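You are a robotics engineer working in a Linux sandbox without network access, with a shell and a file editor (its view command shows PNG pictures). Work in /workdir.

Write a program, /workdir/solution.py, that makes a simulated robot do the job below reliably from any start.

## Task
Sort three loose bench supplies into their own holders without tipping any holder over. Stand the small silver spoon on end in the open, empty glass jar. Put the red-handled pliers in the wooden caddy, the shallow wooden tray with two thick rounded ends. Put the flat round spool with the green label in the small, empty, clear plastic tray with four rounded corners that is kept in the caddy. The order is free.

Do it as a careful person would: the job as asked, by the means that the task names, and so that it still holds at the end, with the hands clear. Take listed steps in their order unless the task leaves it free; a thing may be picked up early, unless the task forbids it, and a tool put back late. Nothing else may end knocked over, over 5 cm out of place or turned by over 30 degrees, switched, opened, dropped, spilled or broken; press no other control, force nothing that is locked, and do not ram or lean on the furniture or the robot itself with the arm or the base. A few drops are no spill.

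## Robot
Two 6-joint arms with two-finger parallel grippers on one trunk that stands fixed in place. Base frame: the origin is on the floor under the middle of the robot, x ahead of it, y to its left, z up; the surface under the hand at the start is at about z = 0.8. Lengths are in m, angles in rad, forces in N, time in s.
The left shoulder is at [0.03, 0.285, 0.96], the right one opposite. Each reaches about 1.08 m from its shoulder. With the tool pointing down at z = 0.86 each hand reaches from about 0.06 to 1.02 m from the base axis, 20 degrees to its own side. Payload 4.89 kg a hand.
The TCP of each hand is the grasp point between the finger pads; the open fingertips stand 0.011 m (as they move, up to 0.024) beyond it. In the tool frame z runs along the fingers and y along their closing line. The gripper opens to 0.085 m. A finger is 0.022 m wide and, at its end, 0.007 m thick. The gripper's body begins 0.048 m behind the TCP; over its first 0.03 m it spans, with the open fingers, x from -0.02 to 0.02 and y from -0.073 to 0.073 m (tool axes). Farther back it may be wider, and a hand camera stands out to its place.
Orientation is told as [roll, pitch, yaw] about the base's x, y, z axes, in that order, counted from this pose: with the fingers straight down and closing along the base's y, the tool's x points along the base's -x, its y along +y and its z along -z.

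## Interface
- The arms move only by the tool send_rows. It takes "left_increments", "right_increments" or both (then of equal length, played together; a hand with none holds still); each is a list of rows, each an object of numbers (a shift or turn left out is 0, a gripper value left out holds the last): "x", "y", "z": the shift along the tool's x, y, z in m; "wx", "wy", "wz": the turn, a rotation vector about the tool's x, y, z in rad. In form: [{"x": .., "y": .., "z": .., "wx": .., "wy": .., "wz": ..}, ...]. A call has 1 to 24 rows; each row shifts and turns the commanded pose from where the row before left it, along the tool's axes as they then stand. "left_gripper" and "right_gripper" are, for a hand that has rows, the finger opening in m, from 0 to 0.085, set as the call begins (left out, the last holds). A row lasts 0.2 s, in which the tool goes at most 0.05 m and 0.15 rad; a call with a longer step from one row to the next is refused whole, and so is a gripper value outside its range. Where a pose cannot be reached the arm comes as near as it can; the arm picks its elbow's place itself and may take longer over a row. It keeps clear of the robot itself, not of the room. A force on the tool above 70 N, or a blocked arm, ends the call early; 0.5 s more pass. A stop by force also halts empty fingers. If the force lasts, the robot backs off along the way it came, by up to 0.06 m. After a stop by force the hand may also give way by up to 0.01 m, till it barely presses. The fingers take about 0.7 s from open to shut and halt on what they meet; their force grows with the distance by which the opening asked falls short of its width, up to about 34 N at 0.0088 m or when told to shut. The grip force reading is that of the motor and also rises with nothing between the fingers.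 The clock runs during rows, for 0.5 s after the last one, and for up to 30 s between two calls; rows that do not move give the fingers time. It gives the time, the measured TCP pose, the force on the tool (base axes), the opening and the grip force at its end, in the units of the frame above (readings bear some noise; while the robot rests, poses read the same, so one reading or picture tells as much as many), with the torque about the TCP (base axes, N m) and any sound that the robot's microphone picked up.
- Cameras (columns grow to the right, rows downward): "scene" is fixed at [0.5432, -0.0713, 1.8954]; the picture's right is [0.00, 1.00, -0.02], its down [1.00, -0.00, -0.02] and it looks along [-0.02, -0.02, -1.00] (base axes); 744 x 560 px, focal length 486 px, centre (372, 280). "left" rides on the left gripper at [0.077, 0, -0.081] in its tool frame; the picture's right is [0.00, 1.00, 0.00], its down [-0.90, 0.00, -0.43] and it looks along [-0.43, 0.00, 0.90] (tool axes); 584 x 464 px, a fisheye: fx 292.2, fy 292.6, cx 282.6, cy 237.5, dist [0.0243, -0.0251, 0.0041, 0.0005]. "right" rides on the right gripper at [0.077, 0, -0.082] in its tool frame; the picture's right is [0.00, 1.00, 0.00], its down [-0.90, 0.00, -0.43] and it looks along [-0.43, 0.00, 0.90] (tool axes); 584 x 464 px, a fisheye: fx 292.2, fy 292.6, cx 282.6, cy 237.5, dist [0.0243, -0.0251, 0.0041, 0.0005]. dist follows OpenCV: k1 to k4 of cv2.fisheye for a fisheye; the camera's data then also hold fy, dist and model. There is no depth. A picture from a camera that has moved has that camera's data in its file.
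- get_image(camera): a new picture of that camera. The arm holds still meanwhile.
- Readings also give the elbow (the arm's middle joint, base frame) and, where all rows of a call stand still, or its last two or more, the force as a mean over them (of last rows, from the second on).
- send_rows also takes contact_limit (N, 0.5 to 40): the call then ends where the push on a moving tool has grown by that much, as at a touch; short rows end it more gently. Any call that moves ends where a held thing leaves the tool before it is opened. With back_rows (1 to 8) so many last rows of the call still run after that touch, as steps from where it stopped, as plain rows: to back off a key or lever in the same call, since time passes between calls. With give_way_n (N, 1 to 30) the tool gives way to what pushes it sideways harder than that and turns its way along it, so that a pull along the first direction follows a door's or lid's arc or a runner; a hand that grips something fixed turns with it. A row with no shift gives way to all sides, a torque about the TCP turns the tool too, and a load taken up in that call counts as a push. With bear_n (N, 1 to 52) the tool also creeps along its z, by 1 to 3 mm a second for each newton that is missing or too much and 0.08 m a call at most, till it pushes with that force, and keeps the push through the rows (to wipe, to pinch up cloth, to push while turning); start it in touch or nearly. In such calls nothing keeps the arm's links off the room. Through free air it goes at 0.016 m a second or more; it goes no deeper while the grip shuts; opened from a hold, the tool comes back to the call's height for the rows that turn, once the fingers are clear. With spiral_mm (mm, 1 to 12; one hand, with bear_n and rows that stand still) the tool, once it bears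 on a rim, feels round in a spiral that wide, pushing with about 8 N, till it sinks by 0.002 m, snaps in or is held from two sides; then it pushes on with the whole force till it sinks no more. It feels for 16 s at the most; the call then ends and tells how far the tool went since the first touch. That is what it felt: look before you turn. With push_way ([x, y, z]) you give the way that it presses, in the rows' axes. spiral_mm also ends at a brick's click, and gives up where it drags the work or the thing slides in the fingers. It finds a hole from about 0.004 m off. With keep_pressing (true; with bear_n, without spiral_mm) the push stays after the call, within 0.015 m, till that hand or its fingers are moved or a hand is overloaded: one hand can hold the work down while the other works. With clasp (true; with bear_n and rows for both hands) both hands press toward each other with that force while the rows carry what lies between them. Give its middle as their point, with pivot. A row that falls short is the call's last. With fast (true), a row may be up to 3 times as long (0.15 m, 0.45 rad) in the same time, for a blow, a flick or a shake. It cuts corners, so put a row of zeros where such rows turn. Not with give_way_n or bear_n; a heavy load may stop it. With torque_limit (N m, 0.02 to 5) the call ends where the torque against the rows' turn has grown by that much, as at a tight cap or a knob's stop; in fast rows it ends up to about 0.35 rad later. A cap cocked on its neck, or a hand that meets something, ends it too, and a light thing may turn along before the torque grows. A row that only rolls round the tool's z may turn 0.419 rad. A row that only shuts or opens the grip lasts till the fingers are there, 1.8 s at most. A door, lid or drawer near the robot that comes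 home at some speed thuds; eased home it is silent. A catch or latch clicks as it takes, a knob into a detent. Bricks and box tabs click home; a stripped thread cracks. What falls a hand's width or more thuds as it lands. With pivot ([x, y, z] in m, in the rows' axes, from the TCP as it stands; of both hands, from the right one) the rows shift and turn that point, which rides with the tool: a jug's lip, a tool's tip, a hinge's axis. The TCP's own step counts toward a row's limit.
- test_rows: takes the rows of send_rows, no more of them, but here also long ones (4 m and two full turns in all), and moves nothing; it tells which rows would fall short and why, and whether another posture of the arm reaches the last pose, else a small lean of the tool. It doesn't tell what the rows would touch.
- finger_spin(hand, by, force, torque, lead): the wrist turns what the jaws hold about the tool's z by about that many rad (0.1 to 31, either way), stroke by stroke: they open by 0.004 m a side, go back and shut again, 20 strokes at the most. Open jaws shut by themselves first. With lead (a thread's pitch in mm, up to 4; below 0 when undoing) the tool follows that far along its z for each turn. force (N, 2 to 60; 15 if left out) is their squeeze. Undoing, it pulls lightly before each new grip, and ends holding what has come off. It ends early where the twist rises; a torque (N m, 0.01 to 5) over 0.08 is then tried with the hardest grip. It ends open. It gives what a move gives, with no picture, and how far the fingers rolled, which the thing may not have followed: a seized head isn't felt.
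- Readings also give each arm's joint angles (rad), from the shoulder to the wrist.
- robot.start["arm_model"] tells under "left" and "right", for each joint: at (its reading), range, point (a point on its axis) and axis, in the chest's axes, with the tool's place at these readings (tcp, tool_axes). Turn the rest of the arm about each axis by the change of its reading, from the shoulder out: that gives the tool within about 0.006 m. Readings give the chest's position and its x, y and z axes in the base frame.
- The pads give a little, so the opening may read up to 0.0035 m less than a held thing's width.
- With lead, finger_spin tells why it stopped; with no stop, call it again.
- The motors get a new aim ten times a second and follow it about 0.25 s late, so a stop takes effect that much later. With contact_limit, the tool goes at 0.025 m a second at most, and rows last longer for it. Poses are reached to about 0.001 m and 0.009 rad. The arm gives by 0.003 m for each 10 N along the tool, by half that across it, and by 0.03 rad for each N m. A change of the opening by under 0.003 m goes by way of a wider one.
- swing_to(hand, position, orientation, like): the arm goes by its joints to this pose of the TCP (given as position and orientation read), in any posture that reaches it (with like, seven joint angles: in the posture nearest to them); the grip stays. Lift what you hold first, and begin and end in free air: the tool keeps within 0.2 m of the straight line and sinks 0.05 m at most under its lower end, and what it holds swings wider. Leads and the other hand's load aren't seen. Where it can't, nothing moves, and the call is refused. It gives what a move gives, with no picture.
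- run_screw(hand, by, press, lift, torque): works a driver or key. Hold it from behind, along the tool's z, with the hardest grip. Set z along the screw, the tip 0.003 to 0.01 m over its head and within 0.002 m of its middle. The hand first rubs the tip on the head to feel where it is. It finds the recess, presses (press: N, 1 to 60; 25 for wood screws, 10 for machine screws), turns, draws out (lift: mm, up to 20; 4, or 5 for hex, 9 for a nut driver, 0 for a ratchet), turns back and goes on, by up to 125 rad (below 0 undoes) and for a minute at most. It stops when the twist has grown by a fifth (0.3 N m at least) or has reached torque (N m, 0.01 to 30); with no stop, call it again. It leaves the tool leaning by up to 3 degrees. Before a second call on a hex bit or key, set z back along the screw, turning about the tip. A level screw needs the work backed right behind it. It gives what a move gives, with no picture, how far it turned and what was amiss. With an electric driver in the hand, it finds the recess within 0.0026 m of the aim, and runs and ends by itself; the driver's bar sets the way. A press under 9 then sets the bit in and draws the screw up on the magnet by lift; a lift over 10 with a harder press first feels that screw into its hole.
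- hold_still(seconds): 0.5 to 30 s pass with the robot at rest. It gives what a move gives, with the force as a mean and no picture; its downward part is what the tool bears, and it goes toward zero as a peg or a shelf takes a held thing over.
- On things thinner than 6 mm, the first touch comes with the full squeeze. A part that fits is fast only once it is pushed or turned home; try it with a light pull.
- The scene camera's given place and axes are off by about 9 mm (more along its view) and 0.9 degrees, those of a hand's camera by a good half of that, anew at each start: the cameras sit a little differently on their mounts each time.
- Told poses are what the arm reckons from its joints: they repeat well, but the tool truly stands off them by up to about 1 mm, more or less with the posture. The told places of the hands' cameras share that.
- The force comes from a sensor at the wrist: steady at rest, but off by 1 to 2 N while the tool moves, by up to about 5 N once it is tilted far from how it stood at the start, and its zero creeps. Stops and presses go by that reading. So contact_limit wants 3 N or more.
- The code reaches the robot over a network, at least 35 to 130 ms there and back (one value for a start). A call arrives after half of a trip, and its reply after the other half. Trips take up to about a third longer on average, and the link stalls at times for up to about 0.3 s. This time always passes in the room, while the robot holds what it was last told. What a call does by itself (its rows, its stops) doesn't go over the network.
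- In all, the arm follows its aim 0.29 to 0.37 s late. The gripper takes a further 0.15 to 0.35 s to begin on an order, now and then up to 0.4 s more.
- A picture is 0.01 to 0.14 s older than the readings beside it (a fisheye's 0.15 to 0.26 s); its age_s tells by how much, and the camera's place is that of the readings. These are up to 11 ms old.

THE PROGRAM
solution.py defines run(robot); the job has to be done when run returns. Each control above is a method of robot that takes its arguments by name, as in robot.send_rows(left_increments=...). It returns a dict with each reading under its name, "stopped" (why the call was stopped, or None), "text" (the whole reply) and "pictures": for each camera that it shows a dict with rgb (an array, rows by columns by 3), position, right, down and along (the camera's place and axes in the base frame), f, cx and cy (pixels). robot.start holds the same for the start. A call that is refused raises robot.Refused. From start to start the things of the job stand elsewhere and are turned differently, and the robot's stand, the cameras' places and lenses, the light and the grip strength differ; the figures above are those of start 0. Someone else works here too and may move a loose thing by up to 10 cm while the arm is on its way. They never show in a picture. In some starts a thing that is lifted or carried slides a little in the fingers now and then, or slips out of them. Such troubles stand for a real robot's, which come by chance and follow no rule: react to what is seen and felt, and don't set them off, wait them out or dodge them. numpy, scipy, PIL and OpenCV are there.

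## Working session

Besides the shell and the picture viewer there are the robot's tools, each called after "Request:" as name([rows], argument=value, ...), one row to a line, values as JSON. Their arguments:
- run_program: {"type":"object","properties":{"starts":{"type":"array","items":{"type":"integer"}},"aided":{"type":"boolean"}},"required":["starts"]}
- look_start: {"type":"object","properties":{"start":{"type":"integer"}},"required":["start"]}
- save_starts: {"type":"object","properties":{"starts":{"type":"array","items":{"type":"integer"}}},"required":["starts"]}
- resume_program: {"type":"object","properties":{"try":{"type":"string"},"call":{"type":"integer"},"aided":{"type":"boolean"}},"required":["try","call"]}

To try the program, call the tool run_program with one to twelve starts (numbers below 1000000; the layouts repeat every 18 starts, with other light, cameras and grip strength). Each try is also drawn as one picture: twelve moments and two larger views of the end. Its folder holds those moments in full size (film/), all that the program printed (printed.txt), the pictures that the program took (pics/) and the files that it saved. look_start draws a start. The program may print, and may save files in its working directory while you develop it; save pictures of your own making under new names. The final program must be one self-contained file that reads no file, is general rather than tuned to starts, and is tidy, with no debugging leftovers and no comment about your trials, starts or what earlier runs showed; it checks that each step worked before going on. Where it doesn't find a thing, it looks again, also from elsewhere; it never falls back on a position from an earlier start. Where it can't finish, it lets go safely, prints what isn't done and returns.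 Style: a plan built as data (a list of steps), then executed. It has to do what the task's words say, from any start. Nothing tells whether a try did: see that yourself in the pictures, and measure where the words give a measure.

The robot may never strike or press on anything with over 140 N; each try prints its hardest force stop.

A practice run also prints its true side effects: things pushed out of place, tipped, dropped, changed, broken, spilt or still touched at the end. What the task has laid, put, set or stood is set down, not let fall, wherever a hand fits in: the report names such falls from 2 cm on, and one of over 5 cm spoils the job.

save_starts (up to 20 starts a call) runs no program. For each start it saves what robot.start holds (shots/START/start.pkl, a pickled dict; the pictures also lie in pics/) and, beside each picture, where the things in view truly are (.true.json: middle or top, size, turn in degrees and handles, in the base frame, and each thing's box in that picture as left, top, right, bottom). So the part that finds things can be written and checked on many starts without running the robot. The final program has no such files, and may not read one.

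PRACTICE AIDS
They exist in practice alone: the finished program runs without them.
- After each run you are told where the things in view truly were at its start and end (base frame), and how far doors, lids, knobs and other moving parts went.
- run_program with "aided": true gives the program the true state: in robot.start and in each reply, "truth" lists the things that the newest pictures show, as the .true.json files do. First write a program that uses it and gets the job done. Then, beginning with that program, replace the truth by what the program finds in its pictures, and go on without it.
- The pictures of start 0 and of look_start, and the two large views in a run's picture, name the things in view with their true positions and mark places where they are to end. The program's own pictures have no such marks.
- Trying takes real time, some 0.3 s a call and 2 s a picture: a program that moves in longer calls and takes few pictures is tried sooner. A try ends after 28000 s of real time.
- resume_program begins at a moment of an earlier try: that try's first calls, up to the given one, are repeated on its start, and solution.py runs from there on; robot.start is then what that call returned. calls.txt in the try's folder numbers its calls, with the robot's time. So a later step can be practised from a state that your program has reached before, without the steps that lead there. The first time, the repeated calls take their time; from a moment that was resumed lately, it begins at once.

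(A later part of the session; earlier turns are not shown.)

```bash
cd /workdir; ls; wc -l src/*.py; cat src/10_head.py src/15_dev.py src/20_arm.py src/30_view.py
```

```text
build.sh
caltest.py
capmap.py
core0.py
det.py
dev2.py
dev3.py
devlib.py
ed.py
lg.sh
log.txt
mont.py
mos.py
pics
runs
shots
sol_dev.py
solution.py
src
st.py
st2.py
start0
stats_grasp.py
tab.py
   69 src/10_head.py
   23 src/15_dev.py
  126 src/20_arm.py
  157 src/30_view.py
   80 src/40_map.py
  156 src/50_fit.py
  148 src/60_things.py
  183 src/70_plan.py
  479 src/80_work.py
 1421 total
import collections
import contextlib
import dataclasses
import functools
import itertools

import cv2
import numpy as np
from scipy import ndimage
from scipy.optimize import least_squares
from scipy.spatial import cKDTree
from scipy.spatial.transform import Rotation

UP = np.array([0.0, 0.0, 1.0])
DOWN = np.diag([-1.0, 1.0, -1.0])       # tool axes at orientation [0, 0, 0]
BENCH = 0.8
OPEN = 0.085
rad = np.radians
inv = np.linalg.inv


class Trouble(Exception):
    """A step did not have the effect that it should have."""


def unit(v):
    return v / np.linalg.norm(v, axis=-1, keepdims=True)


def turn(vector):
    return Rotation.from_rotvec(vector).as_matrix()


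def heading(angle):
    return np.array([np.cos(angle), np.sin(angle), 0.0])


def frame(position, axes=np.eye(3)):
    pose = np.eye(4)
    pose[:3, :3], pose[:3, 3] = axes, position
    return pose


def shifted(pose, offset):
    return frame(pose[:3, 3] + offset, pose[:3, :3])


def apply(pose, points):
    return points @ pose[:3, :3].T + pose[:3, 3]


def yaw(pose):
    return np.arctan2(pose[1, 0], pose[0, 0])


def halfway(first, second):
    change = inv(first) @ second
    return first @ frame(change[:3, 3] / 2, turn(Rotation.from_matrix(change[:3, :3]).as_rotvec() / 2))


def tool_axes(camera_side, pitch=0.0, roll=0.0):
    """Fingers down with the camera toward a heading; a pitch above 0 points them to that side."""
    return turn(UP * (camera_side + np.pi)) @ turn([0, pitch, 0]) @ turn([roll, 0, 0]) @ DOWN


def fingertip(width):
    """How far the fingertips stand beyond the TCP at this opening."""
    return np.sqrt(0.05715 ** 2 - (width / 2 - 0.0049) ** 2) - 0.0322

def dbg(*a):  #DEV
    with open("log.txt", "a") as f:  #DEV
        print(*a, file=f)  #DEV
def heard(reply):  #DEV
    return [l[:150] for l in reply["text"].split("\n") if "sound" in l or "short" in l or "heard" in l] or ""  #DEV
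def show(pose):  #DEV
    return "%s %s" % (np.round(pose[:3, 3] * 1e3, 1), np.round(Rotation.from_matrix(pose[:3, :3]).as_euler("xyz", degrees=True), 1))  #DEV
def dump(name, data):  #DEV
    import pickle  #DEV
    pickle.dump(data, open(name + ".pkl", "wb"))  #DEV
np.set_printoptions(suppress=True, linewidth=200)  #DEV
NAMES = {"stretch cord spool": "spool", "pliers": "pliers", "bead spoon": "spoon", "empty bead jar": "jar", "clear spool tray": "tray", "wooden caddy": "caddy"}  #DEV
TRUE = {}  #DEV
def note_truth(reply, pose):  #DEV
    things = reply.get("truth") or []  #DEV
    things = things.get("things", []) if isinstance(things, dict) else things  #DEV
    for t in things:  #DEV
        name = NAMES.get(t["name"])  #DEV
        if name:  #DEV
            now = (tuple(t["centre"]), t.get("yaw"), t.get("tilt"), tuple(t.get("foot_top_z", ())))  #DEV
            if name in TRUE and TRUE[name] != now:  #DEV
                dbg("   TRUE", name, *now, "in tool", np.round(apply(inv(pose), np.array(t["centre"])) * 1e3))  #DEV
            TRUE[name] = now  #DEV

# ---------------------------------------------------------------- the arm

class Linkage:
    """Closed-form kinematics of one arm, in its elbow-up posture."""

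    RADIUS = 0.047
    OUTWARD = 0.25      # turned farther to the right, the shoulder's housing stands out over the bench

    def __init__(self, start, hand):
        model = start["arm_model"][hand]
        chest = np.array(start["chest position"])
        point, axis = np.array(model["point"]) + chest, np.array(model["axis"])
        side = axis[1]

        def planar(v):
            return np.linalg.norm(v - side * (v @ side))

        wrist = point[5] + axis[5] * ((point[6] - point[5]) @ axis[5])
        self.foot = point[0]
        self.offset = (wrist - self.foot) @ side
        self.upper, self.fore = planar(point[3] - point[1]), planar(point[4] - point[3])
        self.knuckle = planar(wrist - point[4])
        self.tool = np.linalg.norm(np.array(model["tcp"]) + chest - wrist)
        self.twist_limit = model["range"][6][1] - 0.11

    def wrist(self, position, along):
        """The wrist's centre, the normal of the arm's plane and the axis of the last joint but one."""
        centre = position - self.tool * along
        x, y = (centre - self.foot)[:2]
        azimuth = np.arctan2(y, x) - np.arcsin(np.clip(self.offset / np.hypot(x, y), -1, 1))
        side = heading(azimuth + np.pi / 2)
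        return centre, side, unit(np.cross(along, side))

    def twist(self, pose):
        out = self.wrist(pose[:3, 3], pose[:3, 2])[2]
        return np.arctan2(out @ pose[:3, 1], -out @ pose[:3, 0])

    def line(self, start, goal, step):
        """Poses along a straight line of the TCP, on which the last joint turns evenly."""
        first, last = self.twist(start), self.twist(goal)

        def between(share):
            mixed = start + share * (goal - start)
            along, twist = unit(mixed[:3, 2]), first + share * (last - first)
            out = self.wrist(mixed[:3, 3], along)[2]
            x = -out * np.cos(twist) - np.cross(along, out) * np.sin(twist)
            return frame(mixed[:3, 3], np.stack([x, np.cross(along, x), along], 1))

        shares = np.linspace(0, 1, 60)
        samples = np.array([between(share) for share in shares])
        turns = Rotation.from_matrix((inv(samples[:-1]) @ samples[1:])[:, :3, :3]).magnitude()
        shifts = np.linalg.norm(np.diff(samples[:, :3, 3], axis=0), axis=1)
        rows = np.r_[0, np.cumsum(np.maximum(shifts / step, turns / min(0.12, 5 * step)))]
        return [between(share) for share in np.interp(np.linspace(0, rows[-1], 2 + int(rows[-1])), rows, shares)]

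    def spheres(self, pose, leeway=0.0):
        """Centres of spheres that cover forearm and wrist at this tool pose; None if it is out of reach.

        With a leeway of 1 the arm may go right up to its limits.
        """
        along = pose[:3, 2]
        centre, side, out = self.wrist(pose[:3, 3], along)
        inner = centre - self.knuckle * out
        end = inner - self.offset * side
        span = np.linalg.norm(end - self.foot)
        if leeway < max((0.2 - span) / 0.02, (span - self.upper - self.fore + 0.008) / 0.006,
                        (abs(along @ side - 0.05) - 0.9) / 0.03, (abs(self.twist(pose)) - self.twist_limit) / 0.09,
                        (side[0] - self.OUTWARD) / 0.03, (0.27 - np.hypot(*(centre - self.foot)[:2])) / 0.02):
            return None
        line = (end - self.foot) / span
        near = (span ** 2 + self.upper ** 2 - self.fore ** 2) / (2 * span)
        elbow = self.foot + line * near + np.cross(line, side) * np.sqrt(self.upper ** 2 - near ** 2)
        links = [(elbow, end), (end - 0.03 * side, inner), (inner - 0.02 * out, centre),
                 (centre - 0.02 * along, centre + 0.1 * along)]
        return np.vstack([np.linspace(a, b, 7) for a, b in links])


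class Arm:
    """Moves one hand and keeps its latest readings."""

    def __init__(self, robot, hand):
        self.robot, self.hand = robot, hand
        self.linkage = Linkage(robot.start, hand)
        self.read(robot.start)

    def read(self, reply):
        self.pose = frame(reply[self.hand + "_position"],
                          Rotation.from_euler("xyz", reply[self.hand + "_orientation"]).as_matrix() @ DOWN)
        self.width = reply[self.hand + "_width"]
        self.stopped = reply["stopped"]
        self.reply = reply  #DEV

    def send(self, rows, width=None, **options):
        options[self.hand + "_increments"] = rows
        if width is not None:
            options[self.hand + "_gripper"] = float(np.clip(width, 0, OPEN))
        self.read(self.robot.send_rows(**options))

    def move(self, *goals, step=0.04, width=None, touch=None):
        """Go through the goals on straight lines; tells whether the move was stopped, as by a touch."""
        poses = [self.pose]
        for goal in goals:
            poses += self.linkage.line(poses[-1], goal, step)[1:]
        changes = [inv(a) @ b for a, b in zip(poses, poses[1:])]
        rows = [dict(zip(("x", "y", "z", "wx", "wy", "wz"),
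                         map(float, [*change[:3, 3], *Rotation.from_matrix(change[:3, :3]).as_rotvec()])))
                for change in changes]
        options = {"contact_limit": touch} if touch else {}
        for first in range(0, len(rows), 24):
            self.send(rows[first:first + 24], width, **options)
            if self.stopped:
                break
        dbg("  move", self.hand[0], len(rows), "touch" if touch else "", np.round(self.pose[:3, 3], 4), "err", np.round((self.pose - poses[-1])[:3, 3] * 1e3, 1), np.round(Rotation.from_matrix((self.pose @ inv(poses[-1]))[:3, :3]).as_rotvec(), 3), "w", self.width, "F", self.reply[self.hand + "_contact_force"], "t", self.reply["clock"], (self.stopped or "")[:110], heard(self.reply))  #DEV
        return bool(self.stopped)

    def grip(self, width):
        self.send([{}], width)
        dbg("  grip", round(width, 4), "->", self.width, self.reply[self.hand + "_grip_force"], "F", self.reply[self.hand + "_contact_force"], "t", self.reply["clock"], self.stopped or "", heard(self.reply))  #DEV

    def picture(self):
        """A picture from the hand's camera, once the arm has come to rest."""
        self.read(self.robot.hold_still(seconds=0.5))
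        reply = self.robot.get_image(camera=self.hand)
        note_truth(reply, self.pose)  #DEV
        return reply["pictures"][self.hand]

# ---------------------------------------------------------------- pictures

def hand_boxes(width):
    """The gripper as boxes (low corner, high corner) in the tool frame; the last two are its camera."""
    half, tip = width / 2, fingertip(width)
    boxes = []
    for inner, outer, deep, front, back in ((half, half + 0.011, 0.011, tip, tip - 0.012),
                                            (half, half + 0.015, 0.011, tip - 0.012, tip - 0.036),
                                            (half * 0.8, half + 0.034, 0.017, tip - 0.036, tip - 0.058),
                                            (half * 0.4, 0.05 + half * 0.6, 0.019, tip - 0.058, tip - 0.078),
                                            (0, 0.065 + half * 0.2, 0.02, tip - 0.078, -0.09)):
        boxes += [((-deep, inner, back), (deep, outer, front)), ((-deep, -outer, back), (deep, -inner, front))]
    return np.array(boxes + [((-0.02, -0.03, -0.1), (0.02, 0.03, -0.046)),
                             ((-0.034, -0.036, -0.15), (0.036, 0.036, -0.098)),
                             ((-0.056, -0.018, -0.12), (-0.03, 0.018, -0.08)),
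                             ((0.03, -0.01, -0.125), (0.075, 0.01, -0.095)),
                             ((0.06, -0.021, -0.115), (0.103, 0.021, -0.072))])


@functools.lru_cache(None)
def hand_points(width):
    """Points all over the gripper, in the tool frame."""
    clouds = []
    for low, high in hand_boxes(width):
        spacing = 0.007 if high[2] > -0.02 else 0.014
        ticks = [np.linspace(a, b, 2 + int((b - a) / spacing)) for a, b in zip(low, high)]
        grid = np.stack(np.meshgrid(*ticks, indexing="ij"), -1).reshape(-1, 3)
        clouds.append(grid[((grid == low) | (grid == high)).sum(1) >= 1])
    return np.vstack(clouds)


class View:
    """A picture of a hand camera with the poses of camera and tool."""

    def __init__(self, picture, tool, width, mount):
        self.rgb = np.ascontiguousarray(picture["rgb"])
        self.logs = cv2.GaussianBlur(np.log(self.rgb.astype(np.float32) + 20), (0, 0), 0.8)
        self.focal = np.float32([picture["f"], picture["fy"]])
        self.centre = np.float32([picture["cx"], picture["cy"]])
        self.dist = np.float32(picture["dist"])
        self.told = (np.array(picture["position"]),
                     np.stack([picture["right"], picture["down"], picture["along"]], 1))
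        self.tool, self.width = tool, width
        self.correct(mount)

    def correct(self, mount):
        """Apply the error of the camera's mount: a shift and a turn in the camera's own axes."""
        self.origin = self.told[0] + self.told[1] @ mount[:3]
        self.axes = self.told[1] @ turn(mount[3:])
        rows, columns = self.rgb.shape[:2]
        v, u = np.mgrid[:rows, :columns]
        clear = (np.hypot(u - self.centre[0], v - self.centre[1]) < 0.96 * self.focal[0]).astype(np.uint8)
        clear[[0, -1]], clear[:, [0, -1]] = 0, 0
        for low, high in hand_boxes(self.width)[:-2]:
            corners = np.array(list(itertools.product(*np.linspace(low - 0.001, high + 0.001, 3).T)))
            outline = self.project(apply(self.tool, corners))
            cv2.fillConvexPoly(clear, cv2.convexHull(outline.astype(np.int32)), 0)
        self.clear = clear

    def stretch(self, angle):
        s = angle * angle
        return 1 + s * (self.dist[0] + s * (self.dist[1] + s * (self.dist[2] + s * self.dist[3])))

    def project(self, points):
        local = (np.float32(points) - np.float32(self.origin)) @ np.float32(self.axes)
        across = np.hypot(local[..., 0], local[..., 1]) + 1e-9
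        angle = np.arctan2(across, local[..., 2])
        return local[..., :2] * (angle * self.stretch(angle) / across)[..., None] * self.focal + self.centre

    def rays(self, pixels):
        """Directions in the camera's own axes."""
        flat = (pixels - self.centre) / self.focal
        radius = np.linalg.norm(flat, axis=-1, keepdims=True) + 1e-12
        angle = radius
        for _ in range(6):
            angle = radius / self.stretch(angle)
        return np.concatenate([flat * np.sin(angle) / radius, np.cos(angle)], -1)

    def sample(self, points, image=None):
        """The picture at a 2D array of points, and where it shows the room, not the gripper."""
        pixels = self.project(points)
        return (cv2.remap(self.rgb if image is None else image, pixels, None, cv2.INTER_LINEAR),
                cv2.remap(self.clear, pixels, None, cv2.INTER_NEAREST) > 0)

    def worth(self, points):
        """How much this view counts for these points: the nearer, the more."""
        rays = points - np.float32(self.origin)
        return (0.1 / dot(rays, rays)) ** 3

    def gaze(self):
        """Where the middle of the picture lies on the bench."""
        return self.origin + self.axes[:, 2] * (BENCH - self.origin[2]) / min(self.axes[2, 2], -0.5)


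class Grid:
    """A level raster; rows run along x and columns along y."""

    def __init__(self, low, high, cell):
        self.low, self.cell = np.array(low[:2], float), cell
        self.shape = tuple(np.ceil((np.array(high[:2]) - self.low) / cell).astype(int) + 1)
        self.xy = self.low + cell * np.stack(np.mgrid[:self.shape[0], :self.shape[1]], -1)

    @classmethod
    def around(cls, centre, reach, cell):
        return cls(centre[:2] - reach, centre[:2] + reach, cell)

    def at(self, z):
        return np.dstack([self.xy, np.broadcast_to(z, self.shape)])

    def cells(self, points):
        index = np.clip(np.round((points[..., :2] - self.low) / self.cell).astype(int), 0, np.array(self.shape) - 1)
        return index[..., 0], index[..., 1]


def match_views(views):
    """Features seen in two views: the views' numbers and the rays in each camera's axes."""
    sift, found = cv2.SIFT_create(1500, contrastThreshold=0.015), []
    for view in views:
        grid = Grid.around(view.gaze(), 0.36, 0.0009)
        colour, clear = view.sample(grid.at(BENCH + 0.01))
        keys, codes = sift.detectAndCompute(cv2.cvtColor(colour, cv2.COLOR_RGB2GRAY),
                                            cv2.erode(clear.astype(np.uint8), np.ones((25, 25))))
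        spots = grid.low + grid.cell * (np.array([key.pt[::-1] for key in keys]).reshape(-1, 2) - 0.25)
        found.append((spots, view.rays(view.project(np.c_[spots, np.full(len(spots), BENCH + 0.01)])), codes))
    pairs = []
    for (i, a), (j, b) in itertools.combinations(enumerate(found), 2):
        if min(len(a[0]), len(b[0])) > 1:
            pairs += [(i, j, *a[1][m.queryIdx], *b[1][m.trainIdx])
                      for m, second in cv2.BFMatcher().knnMatch(a[2], b[2], k=2)
                      if m.distance < 0.72 * second.distance
                      and np.linalg.norm(a[0][m.queryIdx] - b[0][m.trainIdx]) < 0.04]
    return np.array(pairs).reshape(-1, 8)


def calibrate(views):
    """The error of the camera's mount that makes the rays to shared features meet."""
    pairs = match_views(views)
    if len(pairs) < 60:
        raise Trouble("the views share too few features to calibrate the camera")
    first, second = pairs[:, :2].astype(int).T
    origins, axes = (np.array([view.told[k] for view in views]) for k in (0, 1))

    def gaps(mount):
        turned, moved = axes @ turn(mount[3:]), origins + axes @ mount[:3]
        a = np.einsum("nij,nj->ni", turned[first], pairs[:, 2:5])
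        b = np.einsum("nij,nj->ni", turned[second], pairs[:, 5:8])
        base = moved[second] - moved[first]
        scale = np.hypot(np.linalg.norm(np.cross(base, a), axis=1), np.linalg.norm(np.cross(base, b), axis=1))
        return (base * np.cross(a, b)).sum(1) / scale

    mount = np.zeros(6)
    for tolerance in (0.02, 0.004, 0.0012):
        mount = least_squares(gaps, mount, loss="cauchy", f_scale=tolerance, x_scale=0.01).x
    dbg("mount", np.round(mount * 1e3, 1), len(pairs), "px", round(np.median(abs(gaps(mount))) * 292, 2))  #DEV
    return mount
```

```bash
cd /workdir; cat src/40_map.py src/50_fit.py src/60_things.py
```

```text
# ---------------------------------------------------------------- what stands in the way

def edge_points(view, partners):
    """The places in the room of a view's edges, found by sweeping a level plane through them."""
    def logs(some):
        return cv2.GaussianBlur(np.log(some.rgb.astype(np.float32) + 20), (0, 0), 1.2)

    def window(a, b):
        return cv2.blur(cv2.transform(a * b, np.ones((1, 3))), (5, 5))

    def detail(image):
        fine = image - cv2.GaussianBlur(image, (0, 0), 1.5)
        return fine / np.sqrt(window(fine, fine) + 0.025 ** 2)[..., None]

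    v, u = np.mgrid[:view.rgb.shape[0]:2, :view.rgb.shape[1]:2]
    rays = (view.rays(np.dstack([u, v])) @ view.axes.T).astype(np.float32)
    usable = (cv2.erode(view.clear[::2, ::2], np.ones((5, 5))) > 0) & (rays[..., 2] < -0.5)
    rays /= np.minimum(rays[..., 2:], -0.1)
    own = logs(view)[::2, ::2]
    slope = np.sqrt(sum((cv2.Sobel(own, -1, dx, 1 - dx) ** 2).sum(2) for dx in (0, 1)))
    usable &= slope > 0.75 * cv2.dilate(slope, np.ones((5, 5)))
    own, images = detail(own), [logs(partner) for partner in partners]
    levels = BENCH + np.arange(-0.02, 0.2, 0.004)
    scores = []
    for z in levels:
        samples = [partner.sample(view.origin + rays * (z - view.origin[2]), image)
                   for partner, image in zip(partners, images)]
        scores.append(np.sort([(window(own, detail(seen)) * clear)[usable] for seen, clear in samples], 0)[-2])
    scores = np.array(scores)
    level, best = scores.argmax(0), scores.max(0)
    rival = np.where(abs(np.arange(len(levels))[:, None] - level) > 3, scores, -1).max(0)
    sure = (best > 0.5) & (best > rival + 0.15) & (level > 0) & (level < len(levels) - 1)
    return view.origin + rays[usable][sure] * (levels[level[sure], None] - view.origin[2])


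def relief_points(row):
    """Points on what stands on the bench, each confirmed from another view of the row."""
    clouds = [edge_points(view, [row[j] for j in sorted(range(len(row)), key=lambda j: abs(j - i))[1:4]])
              for i, view in enumerate(row)]
    kept = []
    for i, cloud in enumerate(clouds):
        others = cKDTree(np.vstack(clouds[:i] + clouds[i + 1:]))
        kept.append(cloud[others.query(cloud, k=3)[0][:, -1] < 0.008])
    return np.vstack(kept)



ROOM = Grid((0.0, -0.7), (1.3, 0.6), 0.002)


def height_map(points):
    heights = np.zeros(ROOM.shape, np.float32)
    np.maximum.at(heights, ROOM.cells(points), points[:, 2])
    return heights


def solid_relief(points):
    """Heights over the bench, with the gaps between the edges of tall things filled."""
    heights = height_map(points[points[:, 2] > BENCH + 0.006])
    closed = cv2.morphologyEx(heights, cv2.MORPH_CLOSE, cv2.getStructuringElement(cv2.MORPH_ELLIPSE, (21, 21)))
    return np.where(closed > BENCH + 0.03, closed, heights)


class Space:
    """Distances to the columns of a height map."""

    TOPS = np.float32(BENCH + np.r_[0.01:0.0599:0.005, 0.06:0.21:0.01])

    def __init__(self, heights):
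        self.gaps = ROOM.cell * np.dstack([
            np.minimum(cv2.distanceTransform(np.uint8(heights <= below + 1e-4), cv2.DIST_L2, 5), 500)
            for below in (BENCH, *self.TOPS[:-1])])

    def clearance(self, points):
        above = np.maximum(np.float32(points[..., 2:]) - self.TOPS, 0)
        return np.sqrt((self.gaps[ROOM.cells(points)] ** 2 + above ** 2).min(-1))

    def floor_clearance(self, points):
        return self.gaps[..., 0][ROOM.cells(points)]

# ---------------------------------------------------------------- finding a shape in pictures
# A cue tests three colours in a row (a, b, c; logarithms) at many places of a thing.

def soft(value, scale):
    return value / (abs(value) + scale)


def dot(a, b):
    return np.einsum("...i,...i->...", a, b)


def blend(colours, *weights):
    return colours @ np.float32(weights)


def edge(a, b, c):
    return soft(np.sqrt(dot(a - c, a - c)), 0.3)


def stripe(a, b, c):
    return soft(np.sqrt(np.maximum(dot(b - a, b - c), 0)), 0.2)


def faint_stripe(a, b, c):
    return soft(np.sqrt(np.maximum(dot(b - a, b - c), 0)), 0.06)


def busy(a, b, c):
    return soft(dot(a + c - 2 * b, a + c - 2 * b), 0.022)


def other_hue(a, b, c):
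    return soft(dot(a - c, a - c) - blend(a - c, 1, 1, 1) ** 2 / 3, 0.04)


def light(a, b, c):
    return soft(np.maximum(np.minimum(blend(b - a, 1, 1, 1), blend(b - c, 1, 1, 1)), 0), 0.4)


def redder(a, b, c):
    return soft(blend(a - c, 1, -1, 0), 0.4)


def greener(a, b, c):
    return soft(blend(a - c, -0.7, 1, -0.3), 0.1)


def tinted(a, b, c):
    tint = blend(a - c, -0.5, 1, -0.5) / 0.03
    return 1.4 * tint / (1 + tint * tint)


def yellower(a, b, c):
    return soft(blend(a - c, 0.5, 0.5, -1), 0.3)


Cue = collections.namedtuple("Cue", "test reach points normals weight")


def trace(path, count):
    """Evenly spread points on a path, and the normals to its right."""
    path = np.array(path, float)
    run = np.r_[0, np.cumsum(np.linalg.norm(np.diff(path, axis=0), axis=1))]
    ahead, behind = (np.stack([np.interp((np.arange(count) + 0.5 + side) / count * run[-1], run, column)
                               for column in path.T], 1) for side in (0.02, -0.02))
    return (ahead + behind) / 2, unit(np.cross(ahead - behind, UP))


def cue(test, reach, path, count, weight=1.0):
    """A test across a path (in mm) that has the inside to its left."""
    points, normals = trace(path, count)
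    return [Cue(test, reach / 1000, points / 1000, normals, weight)]


def crossed(test, reach, path, count, weight=1.0, along=-1.0):
    """A test across a path and along it; a line answers only across, clutter both ways."""
    across, = cue(test, reach, path, count, weight)
    return [across, across._replace(normals=np.cross(UP, across.normals), weight=along * weight)]


def circle(radius, z):
    return [radius * heading(angle) + z * UP for angle in np.linspace(0, 2 * np.pi, 113)]


def mirrored(path):
    return [(x, -y, z) for x, y, z in reversed(path)]


def rate(cues, views, poses):
    """How well the views bear out each of the poses, from 0 to about 1."""
    probes = np.vstack([c.points + side * c.reach * c.normals for c in cues for side in (-1, 0, 1)])
    points = (probes @ poses[:, :3, :3].transpose(0, 2, 1) + poses[:, None, :3, 3]).astype(np.float32)
    ends = np.cumsum([len(c.points) for c in cues for _ in range(3)])[:-1]
    total, seen = np.zeros((2, len(cues), len(poses)))
    for view in views:
        colours, clear = (np.split(part, ends, 1) for part in view.sample(points, view.logs))
        for k, c in enumerate(cues):
            visible = clear[3 * k] & clear[3 * k + 2]
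            total[k] += (c.test(*colours[3 * k:3 * k + 3]) * visible).mean(1)
            seen[k] += visible.mean(1)
    weights = np.array([c.weight for c in cues])
    return weights @ (total / np.maximum(seen, 0.6)) / weights[weights > 0].sum()


def fit(cues, views, pose, spread, rounds=12, loyalty=0.002):
    """The best pose near a given one, and its rating; spread is in its own axes, as shifts and turns."""
    def varied(steps):
        changes = np.tile(np.eye(4), (len(steps), 1, 1))
        changes[:, :3, :3], changes[:, :3, 3] = turn(steps[:, 3:] * spread[3:]), steps[:, :3] * spread[:3]
        return pose @ changes

    spread, random = np.array(spread), np.random.default_rng(0)
    middle, scatter = np.zeros(6), np.eye(6)
    for _ in range(rounds):
        steps = np.vstack([middle, random.multivariate_normal(middle, scatter, 40 * np.count_nonzero(spread))])
        merit = rate(cues, views, varied(steps)) - loyalty * dot(steps, steps)
        best = steps[np.argsort(-merit)[:len(steps) // 10]]
        scatter = 0.75 * np.cov(best.T) + 0.2 * scatter
        middle = best.mean(0)
    found = varied(middle[None])
    return found[0], rate(cues, views, found)[0]


def scan(cues, views, grid, z, angles, count):
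    """The most promising level poses all over a grid."""
    def moved(image, offset):
        return np.roll(image, -np.round(offset[:2] / grid.cell).astype(int), (0, 1))

    directions = [heading(angle) for angle in np.arange(16) * np.pi / 8]
    answers = {}
    for test, reach, level in {(c.test, c.reach, round(c.points[:, 2].mean(), 3)) for c in cues}:
        total, seen = np.zeros((16, *grid.shape), np.float32), np.full(grid.shape, 1e-3, np.float32)
        for view in views:
            points = grid.at(z + level).astype(np.float32)
            colours, clear = view.sample(points, view.logs)
            weight = ndimage.minimum_filter(clear, 2 * int(reach / grid.cell) + 3) * view.worth(points)
            for k, direction in enumerate(directions[:8]):
                a, c = moved(colours, -reach * direction), moved(colours, reach * direction)
                total[k] += weight * test(a, colours, c)
                total[k + 8] += weight * test(c, colours, a)
            seen += weight
        answers[test, reach, level] = total / seen
    best, best_angle = np.full(grid.shape, -1.0, np.float32), np.zeros(grid.shape)
    for angle in angles:
        score, turned = np.zeros(grid.shape, np.float32), turn(UP * angle)
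        for c in cues:
            maps = answers[c.test, c.reach, round(c.points[:, 2].mean(), 3)]
            ways = np.argmax(c.normals @ turned.T @ np.transpose(directions), 1)
            score += c.weight / len(ways) * sum(moved(maps[k], turned @ p) for k, p in zip(ways, c.points))
        best_angle[score > best] = angle
        best = np.maximum(best, score)
    peaks = np.argwhere(best == ndimage.maximum_filter(best, int(0.03 / grid.cell)))
    peaks = sorted(map(tuple, peaks), key=lambda peak: -best[peak])[:count]
    scan.last = best, [round(float(best[p]), 2) for p in peaks]  #DEV
    return [frame([*grid.xy[peak], z], turn(UP * best_angle[peak])) for peak in peaks]

# ---------------------------------------------------------------- the things (lengths in mm)
# A thing's frame lies in the surface that it rests on; x runs toward the bowl or the jaws.

@dataclasses.dataclass(eq=False)
class Thing:
    name: str
    rough: list         # cues that answer from some way off
    fine: list
    least: float        # the rating from which it counts as found
    prisms: list        # its body, as outlines with heights
    turns: np.ndarray   # the headings to try
    cell: float = 0.002
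    rest: float = BENCH

    def body(self):
        """Points all over its top."""
        clouds = []
        for outline, height in self.prisms:
            corners = np.int32(np.round(outline))[:, :2]
            low = corners.min(0)
            area = cv2.fillPoly(np.zeros(corners.max(0) - low + 1, np.uint8), [(corners - low)[:, ::-1]], 1)
            clouds.append(np.c_[low + np.argwhere(area), np.full(area.sum(), height)])
        return np.vstack(clouds) / 1000

    def outline(self):
        """Points round its top and its bottom."""
        return np.vstack([trace([*outline, outline[0]], 90)[0] * [1, 1, 0] + z * UP
                          for outline, height in self.prisms for z in (0, height)]) / 1000


def rounded_box(x, y, radius, z):
    corners = [np.array([sx * (x - radius), sy * (y - radius), 0]) for sx, sy in ((1, 1), (-1, 1), (-1, -1), (1, -1))]
    path = [corner + p for k, corner in enumerate(corners) for p in circle(radius, z)[28 * k:28 * k + 29]]
    return path + path[:1]


def box(x0, x1, y0, y1, z=0):
    return [(x0, y0, z), (x1, y0, z), (x1, y1, z), (x0, y1, z)]


def both(path):
    return path, mirrored(path)


BOWL = [(47.5 + 23.5 * np.cos(a), 14.2 * np.sin(a) * (1 - 0.08 * np.cos(a)), 10.5) for a in np.linspace(-2.8, 2.8, 40)]
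STEM = [(-67, 0, 2), (-45, 0, 3), (0, 0, 11), (19, 0, 13)]
GRIP = [(-82, 14.5, 9), (-45, 14.5, 9), (-20, 12.5, 9), (0, 9.5, 9), (10, 7, 9), (17, 7.5, 9), (18, 19, 9),
        (10, 22.5, 9), (-15, 24.7, 9), (-45, 26.5, 9), (-82, 25.5, 9), (-82, 14.5, 9)]
FLANK = [*GRIP[6:10], (-87, 26, 9)]
JAWS = [(30, -13, 8), (35, -12, 8), (70, -12, 8), (87, -6, 8), (87, 6, 8), (70, 12, 8), (35, 12, 8), (30, 13, 8)]
HOLLOW = [(47.5 + 14 * np.cos(a), 7 * np.sin(a), 8) for a in np.linspace(0, 2 * np.pi, 20)]
HALO = [(-80, 0, 0), (-76, -14, 0), (10, -14, 0), (28, -24, 0), (60, -25, 0), (82, -10, 0), (82, 0, 0)]
NECK = [(-68, -4.2, 2), (-45, -4, 3), (0, -2.4, 11), (19, -2, 13)]

CADDY_CUES = [c for s in (1, -1) for c in
              cue(yellower, 5, [(185 * s, -110 * s, 30), (185 * s, 110 * s, 30)], 14)
              + cue(yellower, 4, [(115 * s, 115 * s, 35), (-115 * s, 115 * s, 35)], 14)
              + crossed(edge, 3, [(121 * s, -95 * s, 30), (121 * s, 95 * s, 30)], 14, 0.6)
              + crossed(edge, 2.5, [(115 * s, 105 * s, 35), (-115 * s, 105 * s, 35)], 14)]
CADDY_FLOOR, CADDY_INSIDE = BENCH + 0.005, np.array([0.121, 0.105])
JAR_FLOOR, JAR_HEIGHT = 0.004, 0.078
TRAY_HEIGHT = 0.013

SPOOL = Thing(
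    "spool",
    rough=cue(greener, 6, circle(31, 12), 24) + cue(greener, 5, circle(9, 12)[::-1], 8, 0.4),
    fine=crossed(light, 3, circle(28.3, 12), 28, along=1) + cue(greener, 2, circle(32, 12), 28, 0.7),
    least=0.2, prisms=[(circle(32.5, 0), 12)], turns=np.zeros(1))
PLIERS = Thing(
    "pliers",
    rough=[c for side in both(GRIP) for c in cue(redder, 4, side, 24)] + crossed(edge, 3, JAWS, 14),
    fine=[c for side in both(GRIP) for c in cue(redder, 2, side, 40)] + crossed(edge, 2, JAWS, 30),
    least=0.33, prisms=[(FLANK + mirrored(FLANK) + JAWS, 17)], turns=rad(np.arange(0, 360, 5)))
SPOON_RIM = (crossed(edge, 1.3, BOWL, 40, 2) + crossed(stripe, 5.5, STEM, 24, 0.4)
             + [c for side in both(NECK) for c in crossed(edge, 1.2, side, 16, 0.3)])
SPOON = Thing(
    "spoon",
    rough=crossed(edge, 2, BOWL, 24, 2) + crossed(stripe, 6, STEM, 16, 0.7)
    + crossed(busy, 3, HOLLOW, 8, 0.5, 1) + crossed(busy, 3, HALO + mirrored(HALO), 24, -0.6, 1),
    fine=SPOON_RIM + cue(other_hue, 8, BOWL, 16, -0.4)
    + crossed(busy, 3, HOLLOW, 16, 0.5, 1) + crossed(busy, 2.5, HALO + mirrored(HALO), 40, -0.6, 1),
    least=0.26, prisms=[(NECK + BOWL + mirrored(NECK), 13)], turns=rad(np.arange(0, 360, 5)), cell=0.0018)
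JAR = Thing(
    "jar",
    rough=crossed(faint_stripe, 3, circle(23.7, 62), 24)
    + cue(tinted, 3, circle(29.5, 6), 24, 0.5) + cue(tinted, 3, circle(29.5, 48), 24, 0.5),
    fine=crossed(faint_stripe, 2.5, circle(23.7, 62), 48)
    + cue(tinted, 2, circle(29.5, 6), 36, 0.5) + cue(tinted, 2, circle(29.5, 48), 36, 0.5),
    least=0.19, prisms=[(circle(31, 0), 60), (circle(25, 0) + circle(19, 0), 78)], turns=np.zeros(1), cell=0.0015)
TRAY = Thing(
    "tray",
    rough=crossed(light, 3, rounded_box(35.3, 34.3, 11, 13), 48),
    fine=crossed(light, 2, rounded_box(35.3, 34.3, 11, 13), 80),
    least=0.09, prisms=[(rounded_box(36.5, 35.5, 12, 0), 13)], turns=rad(np.arange(0, 180, 4)),
    cell=0.001, rest=CADDY_FLOOR)
CADDY = Thing(
    "caddy", rough=CADDY_CUES, fine=CADDY_CUES, least=0.3, turns=rad(np.arange(0, 180, 2)), cell=0.003,
    prisms=[(box(*side * np.array(extent)), top) for side in (1, -1) for *extent, top in
            ((-121, 121, 105, 115, 35), (121, 185, -120, 120, 45), (128, 178, -120, 120, 56))])
BOARD_CUES = (cue(yellower, 4, box(-130, 0, -15.5, 15.5, 140), 40) + cue(yellower, 6, [(0, -12, 140), (0, 12, 140)], 6, 0.5)
              + crossed(edge, 3, box(-130, 0, -15.5, 15.5, 140), 40) + crossed(edge, 3, [(0, -12, 140), (0, 12, 140)], 6, 0.5))
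BOARD = Thing("backboard", rough=BOARD_CUES, fine=BOARD_CUES, least=0.25, turns=rad(np.arange(70, 111, 2)), cell=0.003,
              prisms=[(box(-600, 2, -18, 18), 140)])
CLEANER_CUES = cue(redder, 5, circle(74, 118)[::-1], 48)
CLEANER = Thing("cleaner", rough=CLEANER_CUES, fine=CLEANER_CUES, least=0.14, turns=np.zeros(1), cell=0.003,
                prisms=[(circle(80, 0), 120)])


def nearest(views, position, count):
    """The views that show a place best."""
    around = position + np.array([circle(0.035, 0.01)[::14]])
    shares = [(view.sample(around)[1] * view.worth(around)).mean() for view in views]
    return [views[k] for k in np.argsort(shares)[::-1][:count] if shares[k] > 0]


def refine(thing, views, pose, spread, cues=None, loyalty=0.002):
    """The pose near a given one that fits best, and its rating; a round thing keeps its heading."""
    spread, start = np.array(spread), pose
    if len(thing.turns) == 1:
        spread[5] = 0
    if spread[:3].max() > 0.0025 and not cues:
        pose = fit(thing.rough, views, pose, spread, 5)[0]
        spread = np.minimum(spread, [0.002, 0.002, 0.003, 0.05, 0.05, 0.04])
    if thing is not SPOOL:
        return fit(cues or thing.fine, views, pose, spread, loyalty=loyalty)
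    pose = fit(thing.fine[-1:], views, pose, spread, 5)[0]
    spins = np.array([pose @ frame(0, turn(UP * angle)) for angle in np.arange(12) * np.pi / 168])
    pose, rating = fit(thing.fine, views, spins[rate(thing.fine, views, spins).argmax()], spread / 2 + [0, 0, 0, 0, 0, 0.02])
    return pose @ frame(0, turn(-UP * yaw(inv(start) @ pose))), rating


def settle(thing, views, pose, shift=0.002):
    """The same for a thing that lies level."""
    return refine(thing, nearest(views, pose[:3, 3], 4), pose, [shift, shift, 0, 0, 0, 0.04])


def candidates(thing, views, low, high):
    """Poses in a region that a thing may have, with their ratings."""
    poses = scan(thing.rough, views, Grid(low, high, thing.cell), thing.rest, thing.turns, 7 if thing is SPOON else 4)
    return [settle(thing, views, pose) for pose in poses]


def apart(thing, first, second):
    """How far any part of a thing lies from itself in two poses."""
    return np.linalg.norm(apply(first - second, thing.outline), axis=1).max()
```

```bash
cd /workdir; cat src/70_plan.py
```

```text
# ---------------------------------------------------------------- ways to take and to put

Grasp = collections.namedtuple("Grasp", "cost pose opening width direct")
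HOVER = 0.07
BLOCKED = np.inf
MIDWAY = frame([0.55, -0.15, BENCH + 0.3], DOWN)


def grasp_at(x, side, pitch, width, height):
    """The tool's pose in a thing's frame that pinches it at x, with the shut fingertips at this height."""
    axes, tip = tool_axes(side, pitch), fingertip(width)
    position = [x, 0, 0] - axes @ [-0.006 * np.clip(pitch / rad(25), -1, 1), 0, tip - 0.003]
    position[2] = height + tip * np.cos(pitch) + 0.011 * abs(np.sin(pitch))
    return frame(position, axes)


def spool_grasps():
    """The spool can go into the tray if the upright fingers hold its upper half only."""
    for side, pitch, (opening, cost) in itertools.product(range(0, 360, 10), (0, -15, 15, -30, 30), ((0.083, 0), (0.072, 2))):
        yield Grasp(cost + abs(pitch) / 10, grasp_at(0, rad(side), rad(pitch), 0.064, 0.002 if pitch else 0.006),
                    opening, 0.064, pitch == 0)


def pliers_grasps():
    sites = ((0.002, 0.048, 0), (-0.02, 0.051, 1.5), (-0.042, 0.052, 4))
    for (x, width, cost), side, pitch, skew, slack in itertools.product(
            sites, (0, 180), range(-40, 51, 10), (0, -6, 6, -12, 12), (0.02, 0.011)):
        cost += (pitch / 20) ** 2 + (skew / 7) ** 2 + side / 360 + (slack < 0.015)
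        yield Grasp(cost, grasp_at(x, rad(side + skew), rad(pitch), width, 0.003), width + slack, width, True)


def spoon_grasps():
    """The spoon can go into the jar if it is held by the stem, with the hand leaning away from the bowl."""
    for x, side, pitch, skew in itertools.product((-0.024, -0.031, -0.008, 0.008), (0, 180), range(-30, 41, 7),
                                                  (0, -6, 6, -12, 12)):
        direct = x < -0.02 and side == 0 and pitch > 10
        cost = (skew / 7) ** 2 + (((pitch - 26) / 12) ** 2 + (x < -0.025) if direct else (pitch / 20) ** 2 + 8)
        yield Grasp(cost, grasp_at(x, rad(side + skew), rad(pitch), 0.006, 0.0), 0.024, 0.006, direct)


GRASPS = {thing: sorted(ways(), key=lambda grasp: grasp.cost)
          for thing, ways in ((SPOOL, spool_grasps), (PLIERS, pliers_grasps), (SPOON, spoon_grasps))}


def in_jar(jar, bearing, lean, off):
    """The spoon standing in the jar with its hollow toward a bearing and its stem so far off the neck's middle."""
    axes = turn(UP * bearing) @ turn([0, np.pi / 2 - lean, 0])
    tip = jar + UP * JAR_FLOOR + heading(bearing) * ((JAR_HEIGHT - JAR_FLOOR) * np.tan(lean) - off)
    return frame(tip - axes @ [0.071, 0, 0.009], axes)


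def crowding(gap, ample=0.015):
    return BLOCKED if gap < 0.002 else (max(0.0, ample - gap) / 0.005) ** 2


def backed(tool, distance):
    return shifted(tool, -distance * tool[:3, 2])


def cheapest(options):
    return min(options, key=lambda option: option[0], default=(BLOCKED, None))


class Planner:
    """Chooses poses and ways of the hand that keep clear of everything but the thing that it handles."""

    def __init__(self, linkage, points, poses, thing=None):
        self.linkage, self.poses, self.thing = linkage, poses, thing
        self.flat = height_map(points)
        bodies = [apply(pose, other.body) for other, pose in poses.items() if other is not thing]
        self.space = Space(np.maximum(solid_relief(points), height_map(np.vstack(bodies))))

    def gap(self, tool, width, grasp=None, leeway=0.0):
        """The least distance from the arm, the hand and what it holds to anything else."""
        spheres = self.linkage.spheres(tool, leeway)
        if spheres is None:
            return -1.0
        local = hand_points(round(width, 3))
        points = apply(tool, local)
        gaps = [self.space.clearance(points).min(), points[local[:, 2] < -0.02, 2].min() - BENCH,
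                np.minimum(self.space.clearance(spheres), spheres[:, 2] - BENCH - 0.08).min() - self.linkage.RADIUS - 0.01]
        if grasp is not None:
            points = apply(tool @ inv(grasp), self.thing.outline)
            gaps += [self.space.clearance(points).min(), points[:, 2].min() - BENCH]
        return min(gaps)

    def approach_cost(self, tool, width, way=None):
        """How awkward it is to bring the hand to a pose, along the fingers or along another way."""
        gap = self.gap(tool, width)
        for offset in [] if gap < 0 else [-HOVER * tool[:3, 2]] + ([] if way is None else [way]):
            gap = min(gap, *(self.gap(shifted(tool, share * offset), width) for share in (0.35, 1)))
        return crowding(gap) + 0.03 * self.linkage.twist(tool) ** 2

    def route(self, start, goal, width, grasp=None):
        """The lowest clear way to a goal: up, across and down."""
        def raised(pose, z):
            pose = shifted(pose, UP * (z - pose[2, 3]))
            inward = unit((self.linkage.foot - pose[:3, 3]) * [1, 1, 0])
            tries = (shifted(pose, inward * pull) for pull in np.arange(0, 0.1, 0.01))
            return next((each for each in tries if self.linkage.spheres(each) is not None), pose)

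        for detour, rise in itertools.product(([], [MIDWAY]), np.arange(0, 0.3, 0.015)):
            corners = [raised(pose, max(start[2, 3], goal[2, 3]) + rise) for pose in (start, *detour, goal)]
            if all(self.gap(pose, width, grasp, 1) > 0.017
                   for a, b in zip(corners, corners[1:]) for pose in self.linkage.line(a, b, 0.02)):
                return [*corners, goal]
        raise Trouble("there is no clear way for the hand")

    def spool_places(self, grasp):
        """Over the tray, with the fingers as far off the caddy's walls as can be and the camera toward its middle."""
        poses = [frame(self.poses[TRAY][:3, 3] + 0.055 * UP, turn(UP * angle)) for angle in rad(np.arange(0, 360, 2))]
        tools = [inv(self.poses[CADDY]) @ pose @ grasp for pose in poses]
        fingers = np.array(box(-0.011, 0.011, -0.044, 0.044))
        rooms = [min(0.012, (CADDY_INSIDE - abs(apply(tool, fingers)[:, :2])).min()) for tool in tools]
        places = [(2000 * (max(rooms) - room) + 10 * np.hypot(*(tool[:2, 3] + 0.077 * tool[:2, 0])), pose, 0.01 * UP)
                  for pose, tool, room in zip(poses, tools, rooms)]
        return sorted(places, key=lambda place: place[0])

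    def pliers_places(self, grasp):
        """On the caddy's floor, where there is most room."""
        caddy, spots = self.poses[CADDY], []
        shifts = np.mgrid[-0.06:0.061:0.004, -0.08:0.081:0.004, CADDY_FLOOR - BENCH:1].reshape(3, -1).T
        body = np.vstack([PLIERS.outline[:90], PLIERS.body[::29]])
        for angle in rad(np.arange(0, 360, 5)):
            points = body @ turn(UP * angle).T + shifts[:, None]
            walls = (CADDY_INSIDE - abs(points[..., :2])).min((1, 2))
            inside = walls > 0.005
            points = apply(caddy, points[inside])
            gaps = self.space.floor_clearance(points)
            costs = ((np.maximum(0.012 - gaps.min(1), 0) / 0.006) ** 2 + (np.maximum(0.014 - walls[inside], 0) / 0.004) ** 2
                     + 60 * (gaps < 0.002).mean(1) + 30 * (self.flat[ROOM.cells(points)] > 0).mean(1))
            spots += [(cost, caddy @ frame(shift, turn(UP * angle)), HOVER * UP)
                      for cost, shift in zip(costs, shifts[inside]) if cost < 12]
        return sorted(spots, key=lambda spot: spot[0])[:400]

    def spoon_places(self, grasp):
        """Bowl down on the middle of the jar's floor, or just over it, with the stem near the neck's far side."""
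        jar = self.poses[JAR][:3, 3]
        for (lean, cost), rise, bearing in itertools.product(((rad(13), 0), (rad(18), 2)), (0, 0.004, 0.008),
                                                             rad(np.arange(0, 360, 10))):
            handle = apply(in_jar(jar, bearing, rad(30), 0.02), SPOON.outline[SPOON.outline[:, 0] < -0.04])
            cost_here = cost + 1000 * rise + min(4, crowding(self.space.clearance(handle).min()))
            yield cost_here, shifted(in_jar(jar, bearing, lean, 0.014), rise * UP), (0.088 - rise) * UP

    def place(self, grasp, width):
        """The cost of the best pose in the thing's holder, that pose, and the way back out."""
        places = {SPOOL: self.spool_places, PLIERS: self.pliers_places, SPOON: self.spoon_places}[self.thing]
        best = (BLOCKED, None, None)
        for cost, pose, way in places(grasp):
            if cost < best[0]:
                best = cheapest([best, (cost + self.approach_cost(pose @ grasp, width + 0.006, way), pose, way)])
        return best

    def spare_place(self, grasp, width, spots):
        """A bare spot of the bench, between the given ones, from which the thing is easy to take."""
        random, ideal, options = np.random.default_rng(0), GRASPS[self.thing][0], []
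        unmarked = ROOM.cell * cv2.distanceTransform(np.uint8(self.flat == 0), cv2.DIST_L2, 5)
        for shares in random.dirichlet(np.full(len(spots), 0.5), 2500):
            pose = frame(shares @ spots + [*random.normal(0, 0.015, 2), 0], turn(UP * random.uniform(0, 2 * np.pi)))
            points = apply(pose, self.thing.outline)
            room = min(self.space.floor_clearance(points).min(), unmarked[ROOM.cells(points)].min() + 0.005)
            if room > 0.01 and len(options) < 250:
                distance = np.linalg.norm(pose[:3, 3] - self.poses[self.thing][:3, 3])
                options.append((crowding(room, 0.025) + 5 * distance + self.approach_cost(pose @ grasp, width + 0.015)
                                + 2 * self.approach_cost(pose @ ideal.pose, ideal.opening), pose))
        return cheapest(options)

    def grasp(self):
        """The best grasp; it is not direct if the thing has to be set aside and taken anew."""
        best = (BLOCKED, None)
        options = ((grasp.cost + self.approach_cost(self.poses[self.thing] @ grasp.pose, grasp.opening), grasp)
                   for grasp in GRASPS[self.thing])
        options = sorted((option for option in options if option[0] < BLOCKED), key=lambda option: option[0])
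        for cost, grasp in [option for option in options if option[1].direct][:5]:
            if cost < best[0] - 4:
                best = cheapest([best, (cost + self.place(grasp.pose, grasp.width)[0], grasp)])
        dbg("  grasp options", len(options), "direct", round(best[0], 1), "any", options and round(options[0][0], 1))  #DEV
        if options and best[0] > options[0][0] + 14:
            best = (options[0][0], options[0][1]._replace(direct=False))
        if best[1] is None:
            raise Trouble(f"the hand cannot get at the {self.thing.name}")
        return best[1]
```

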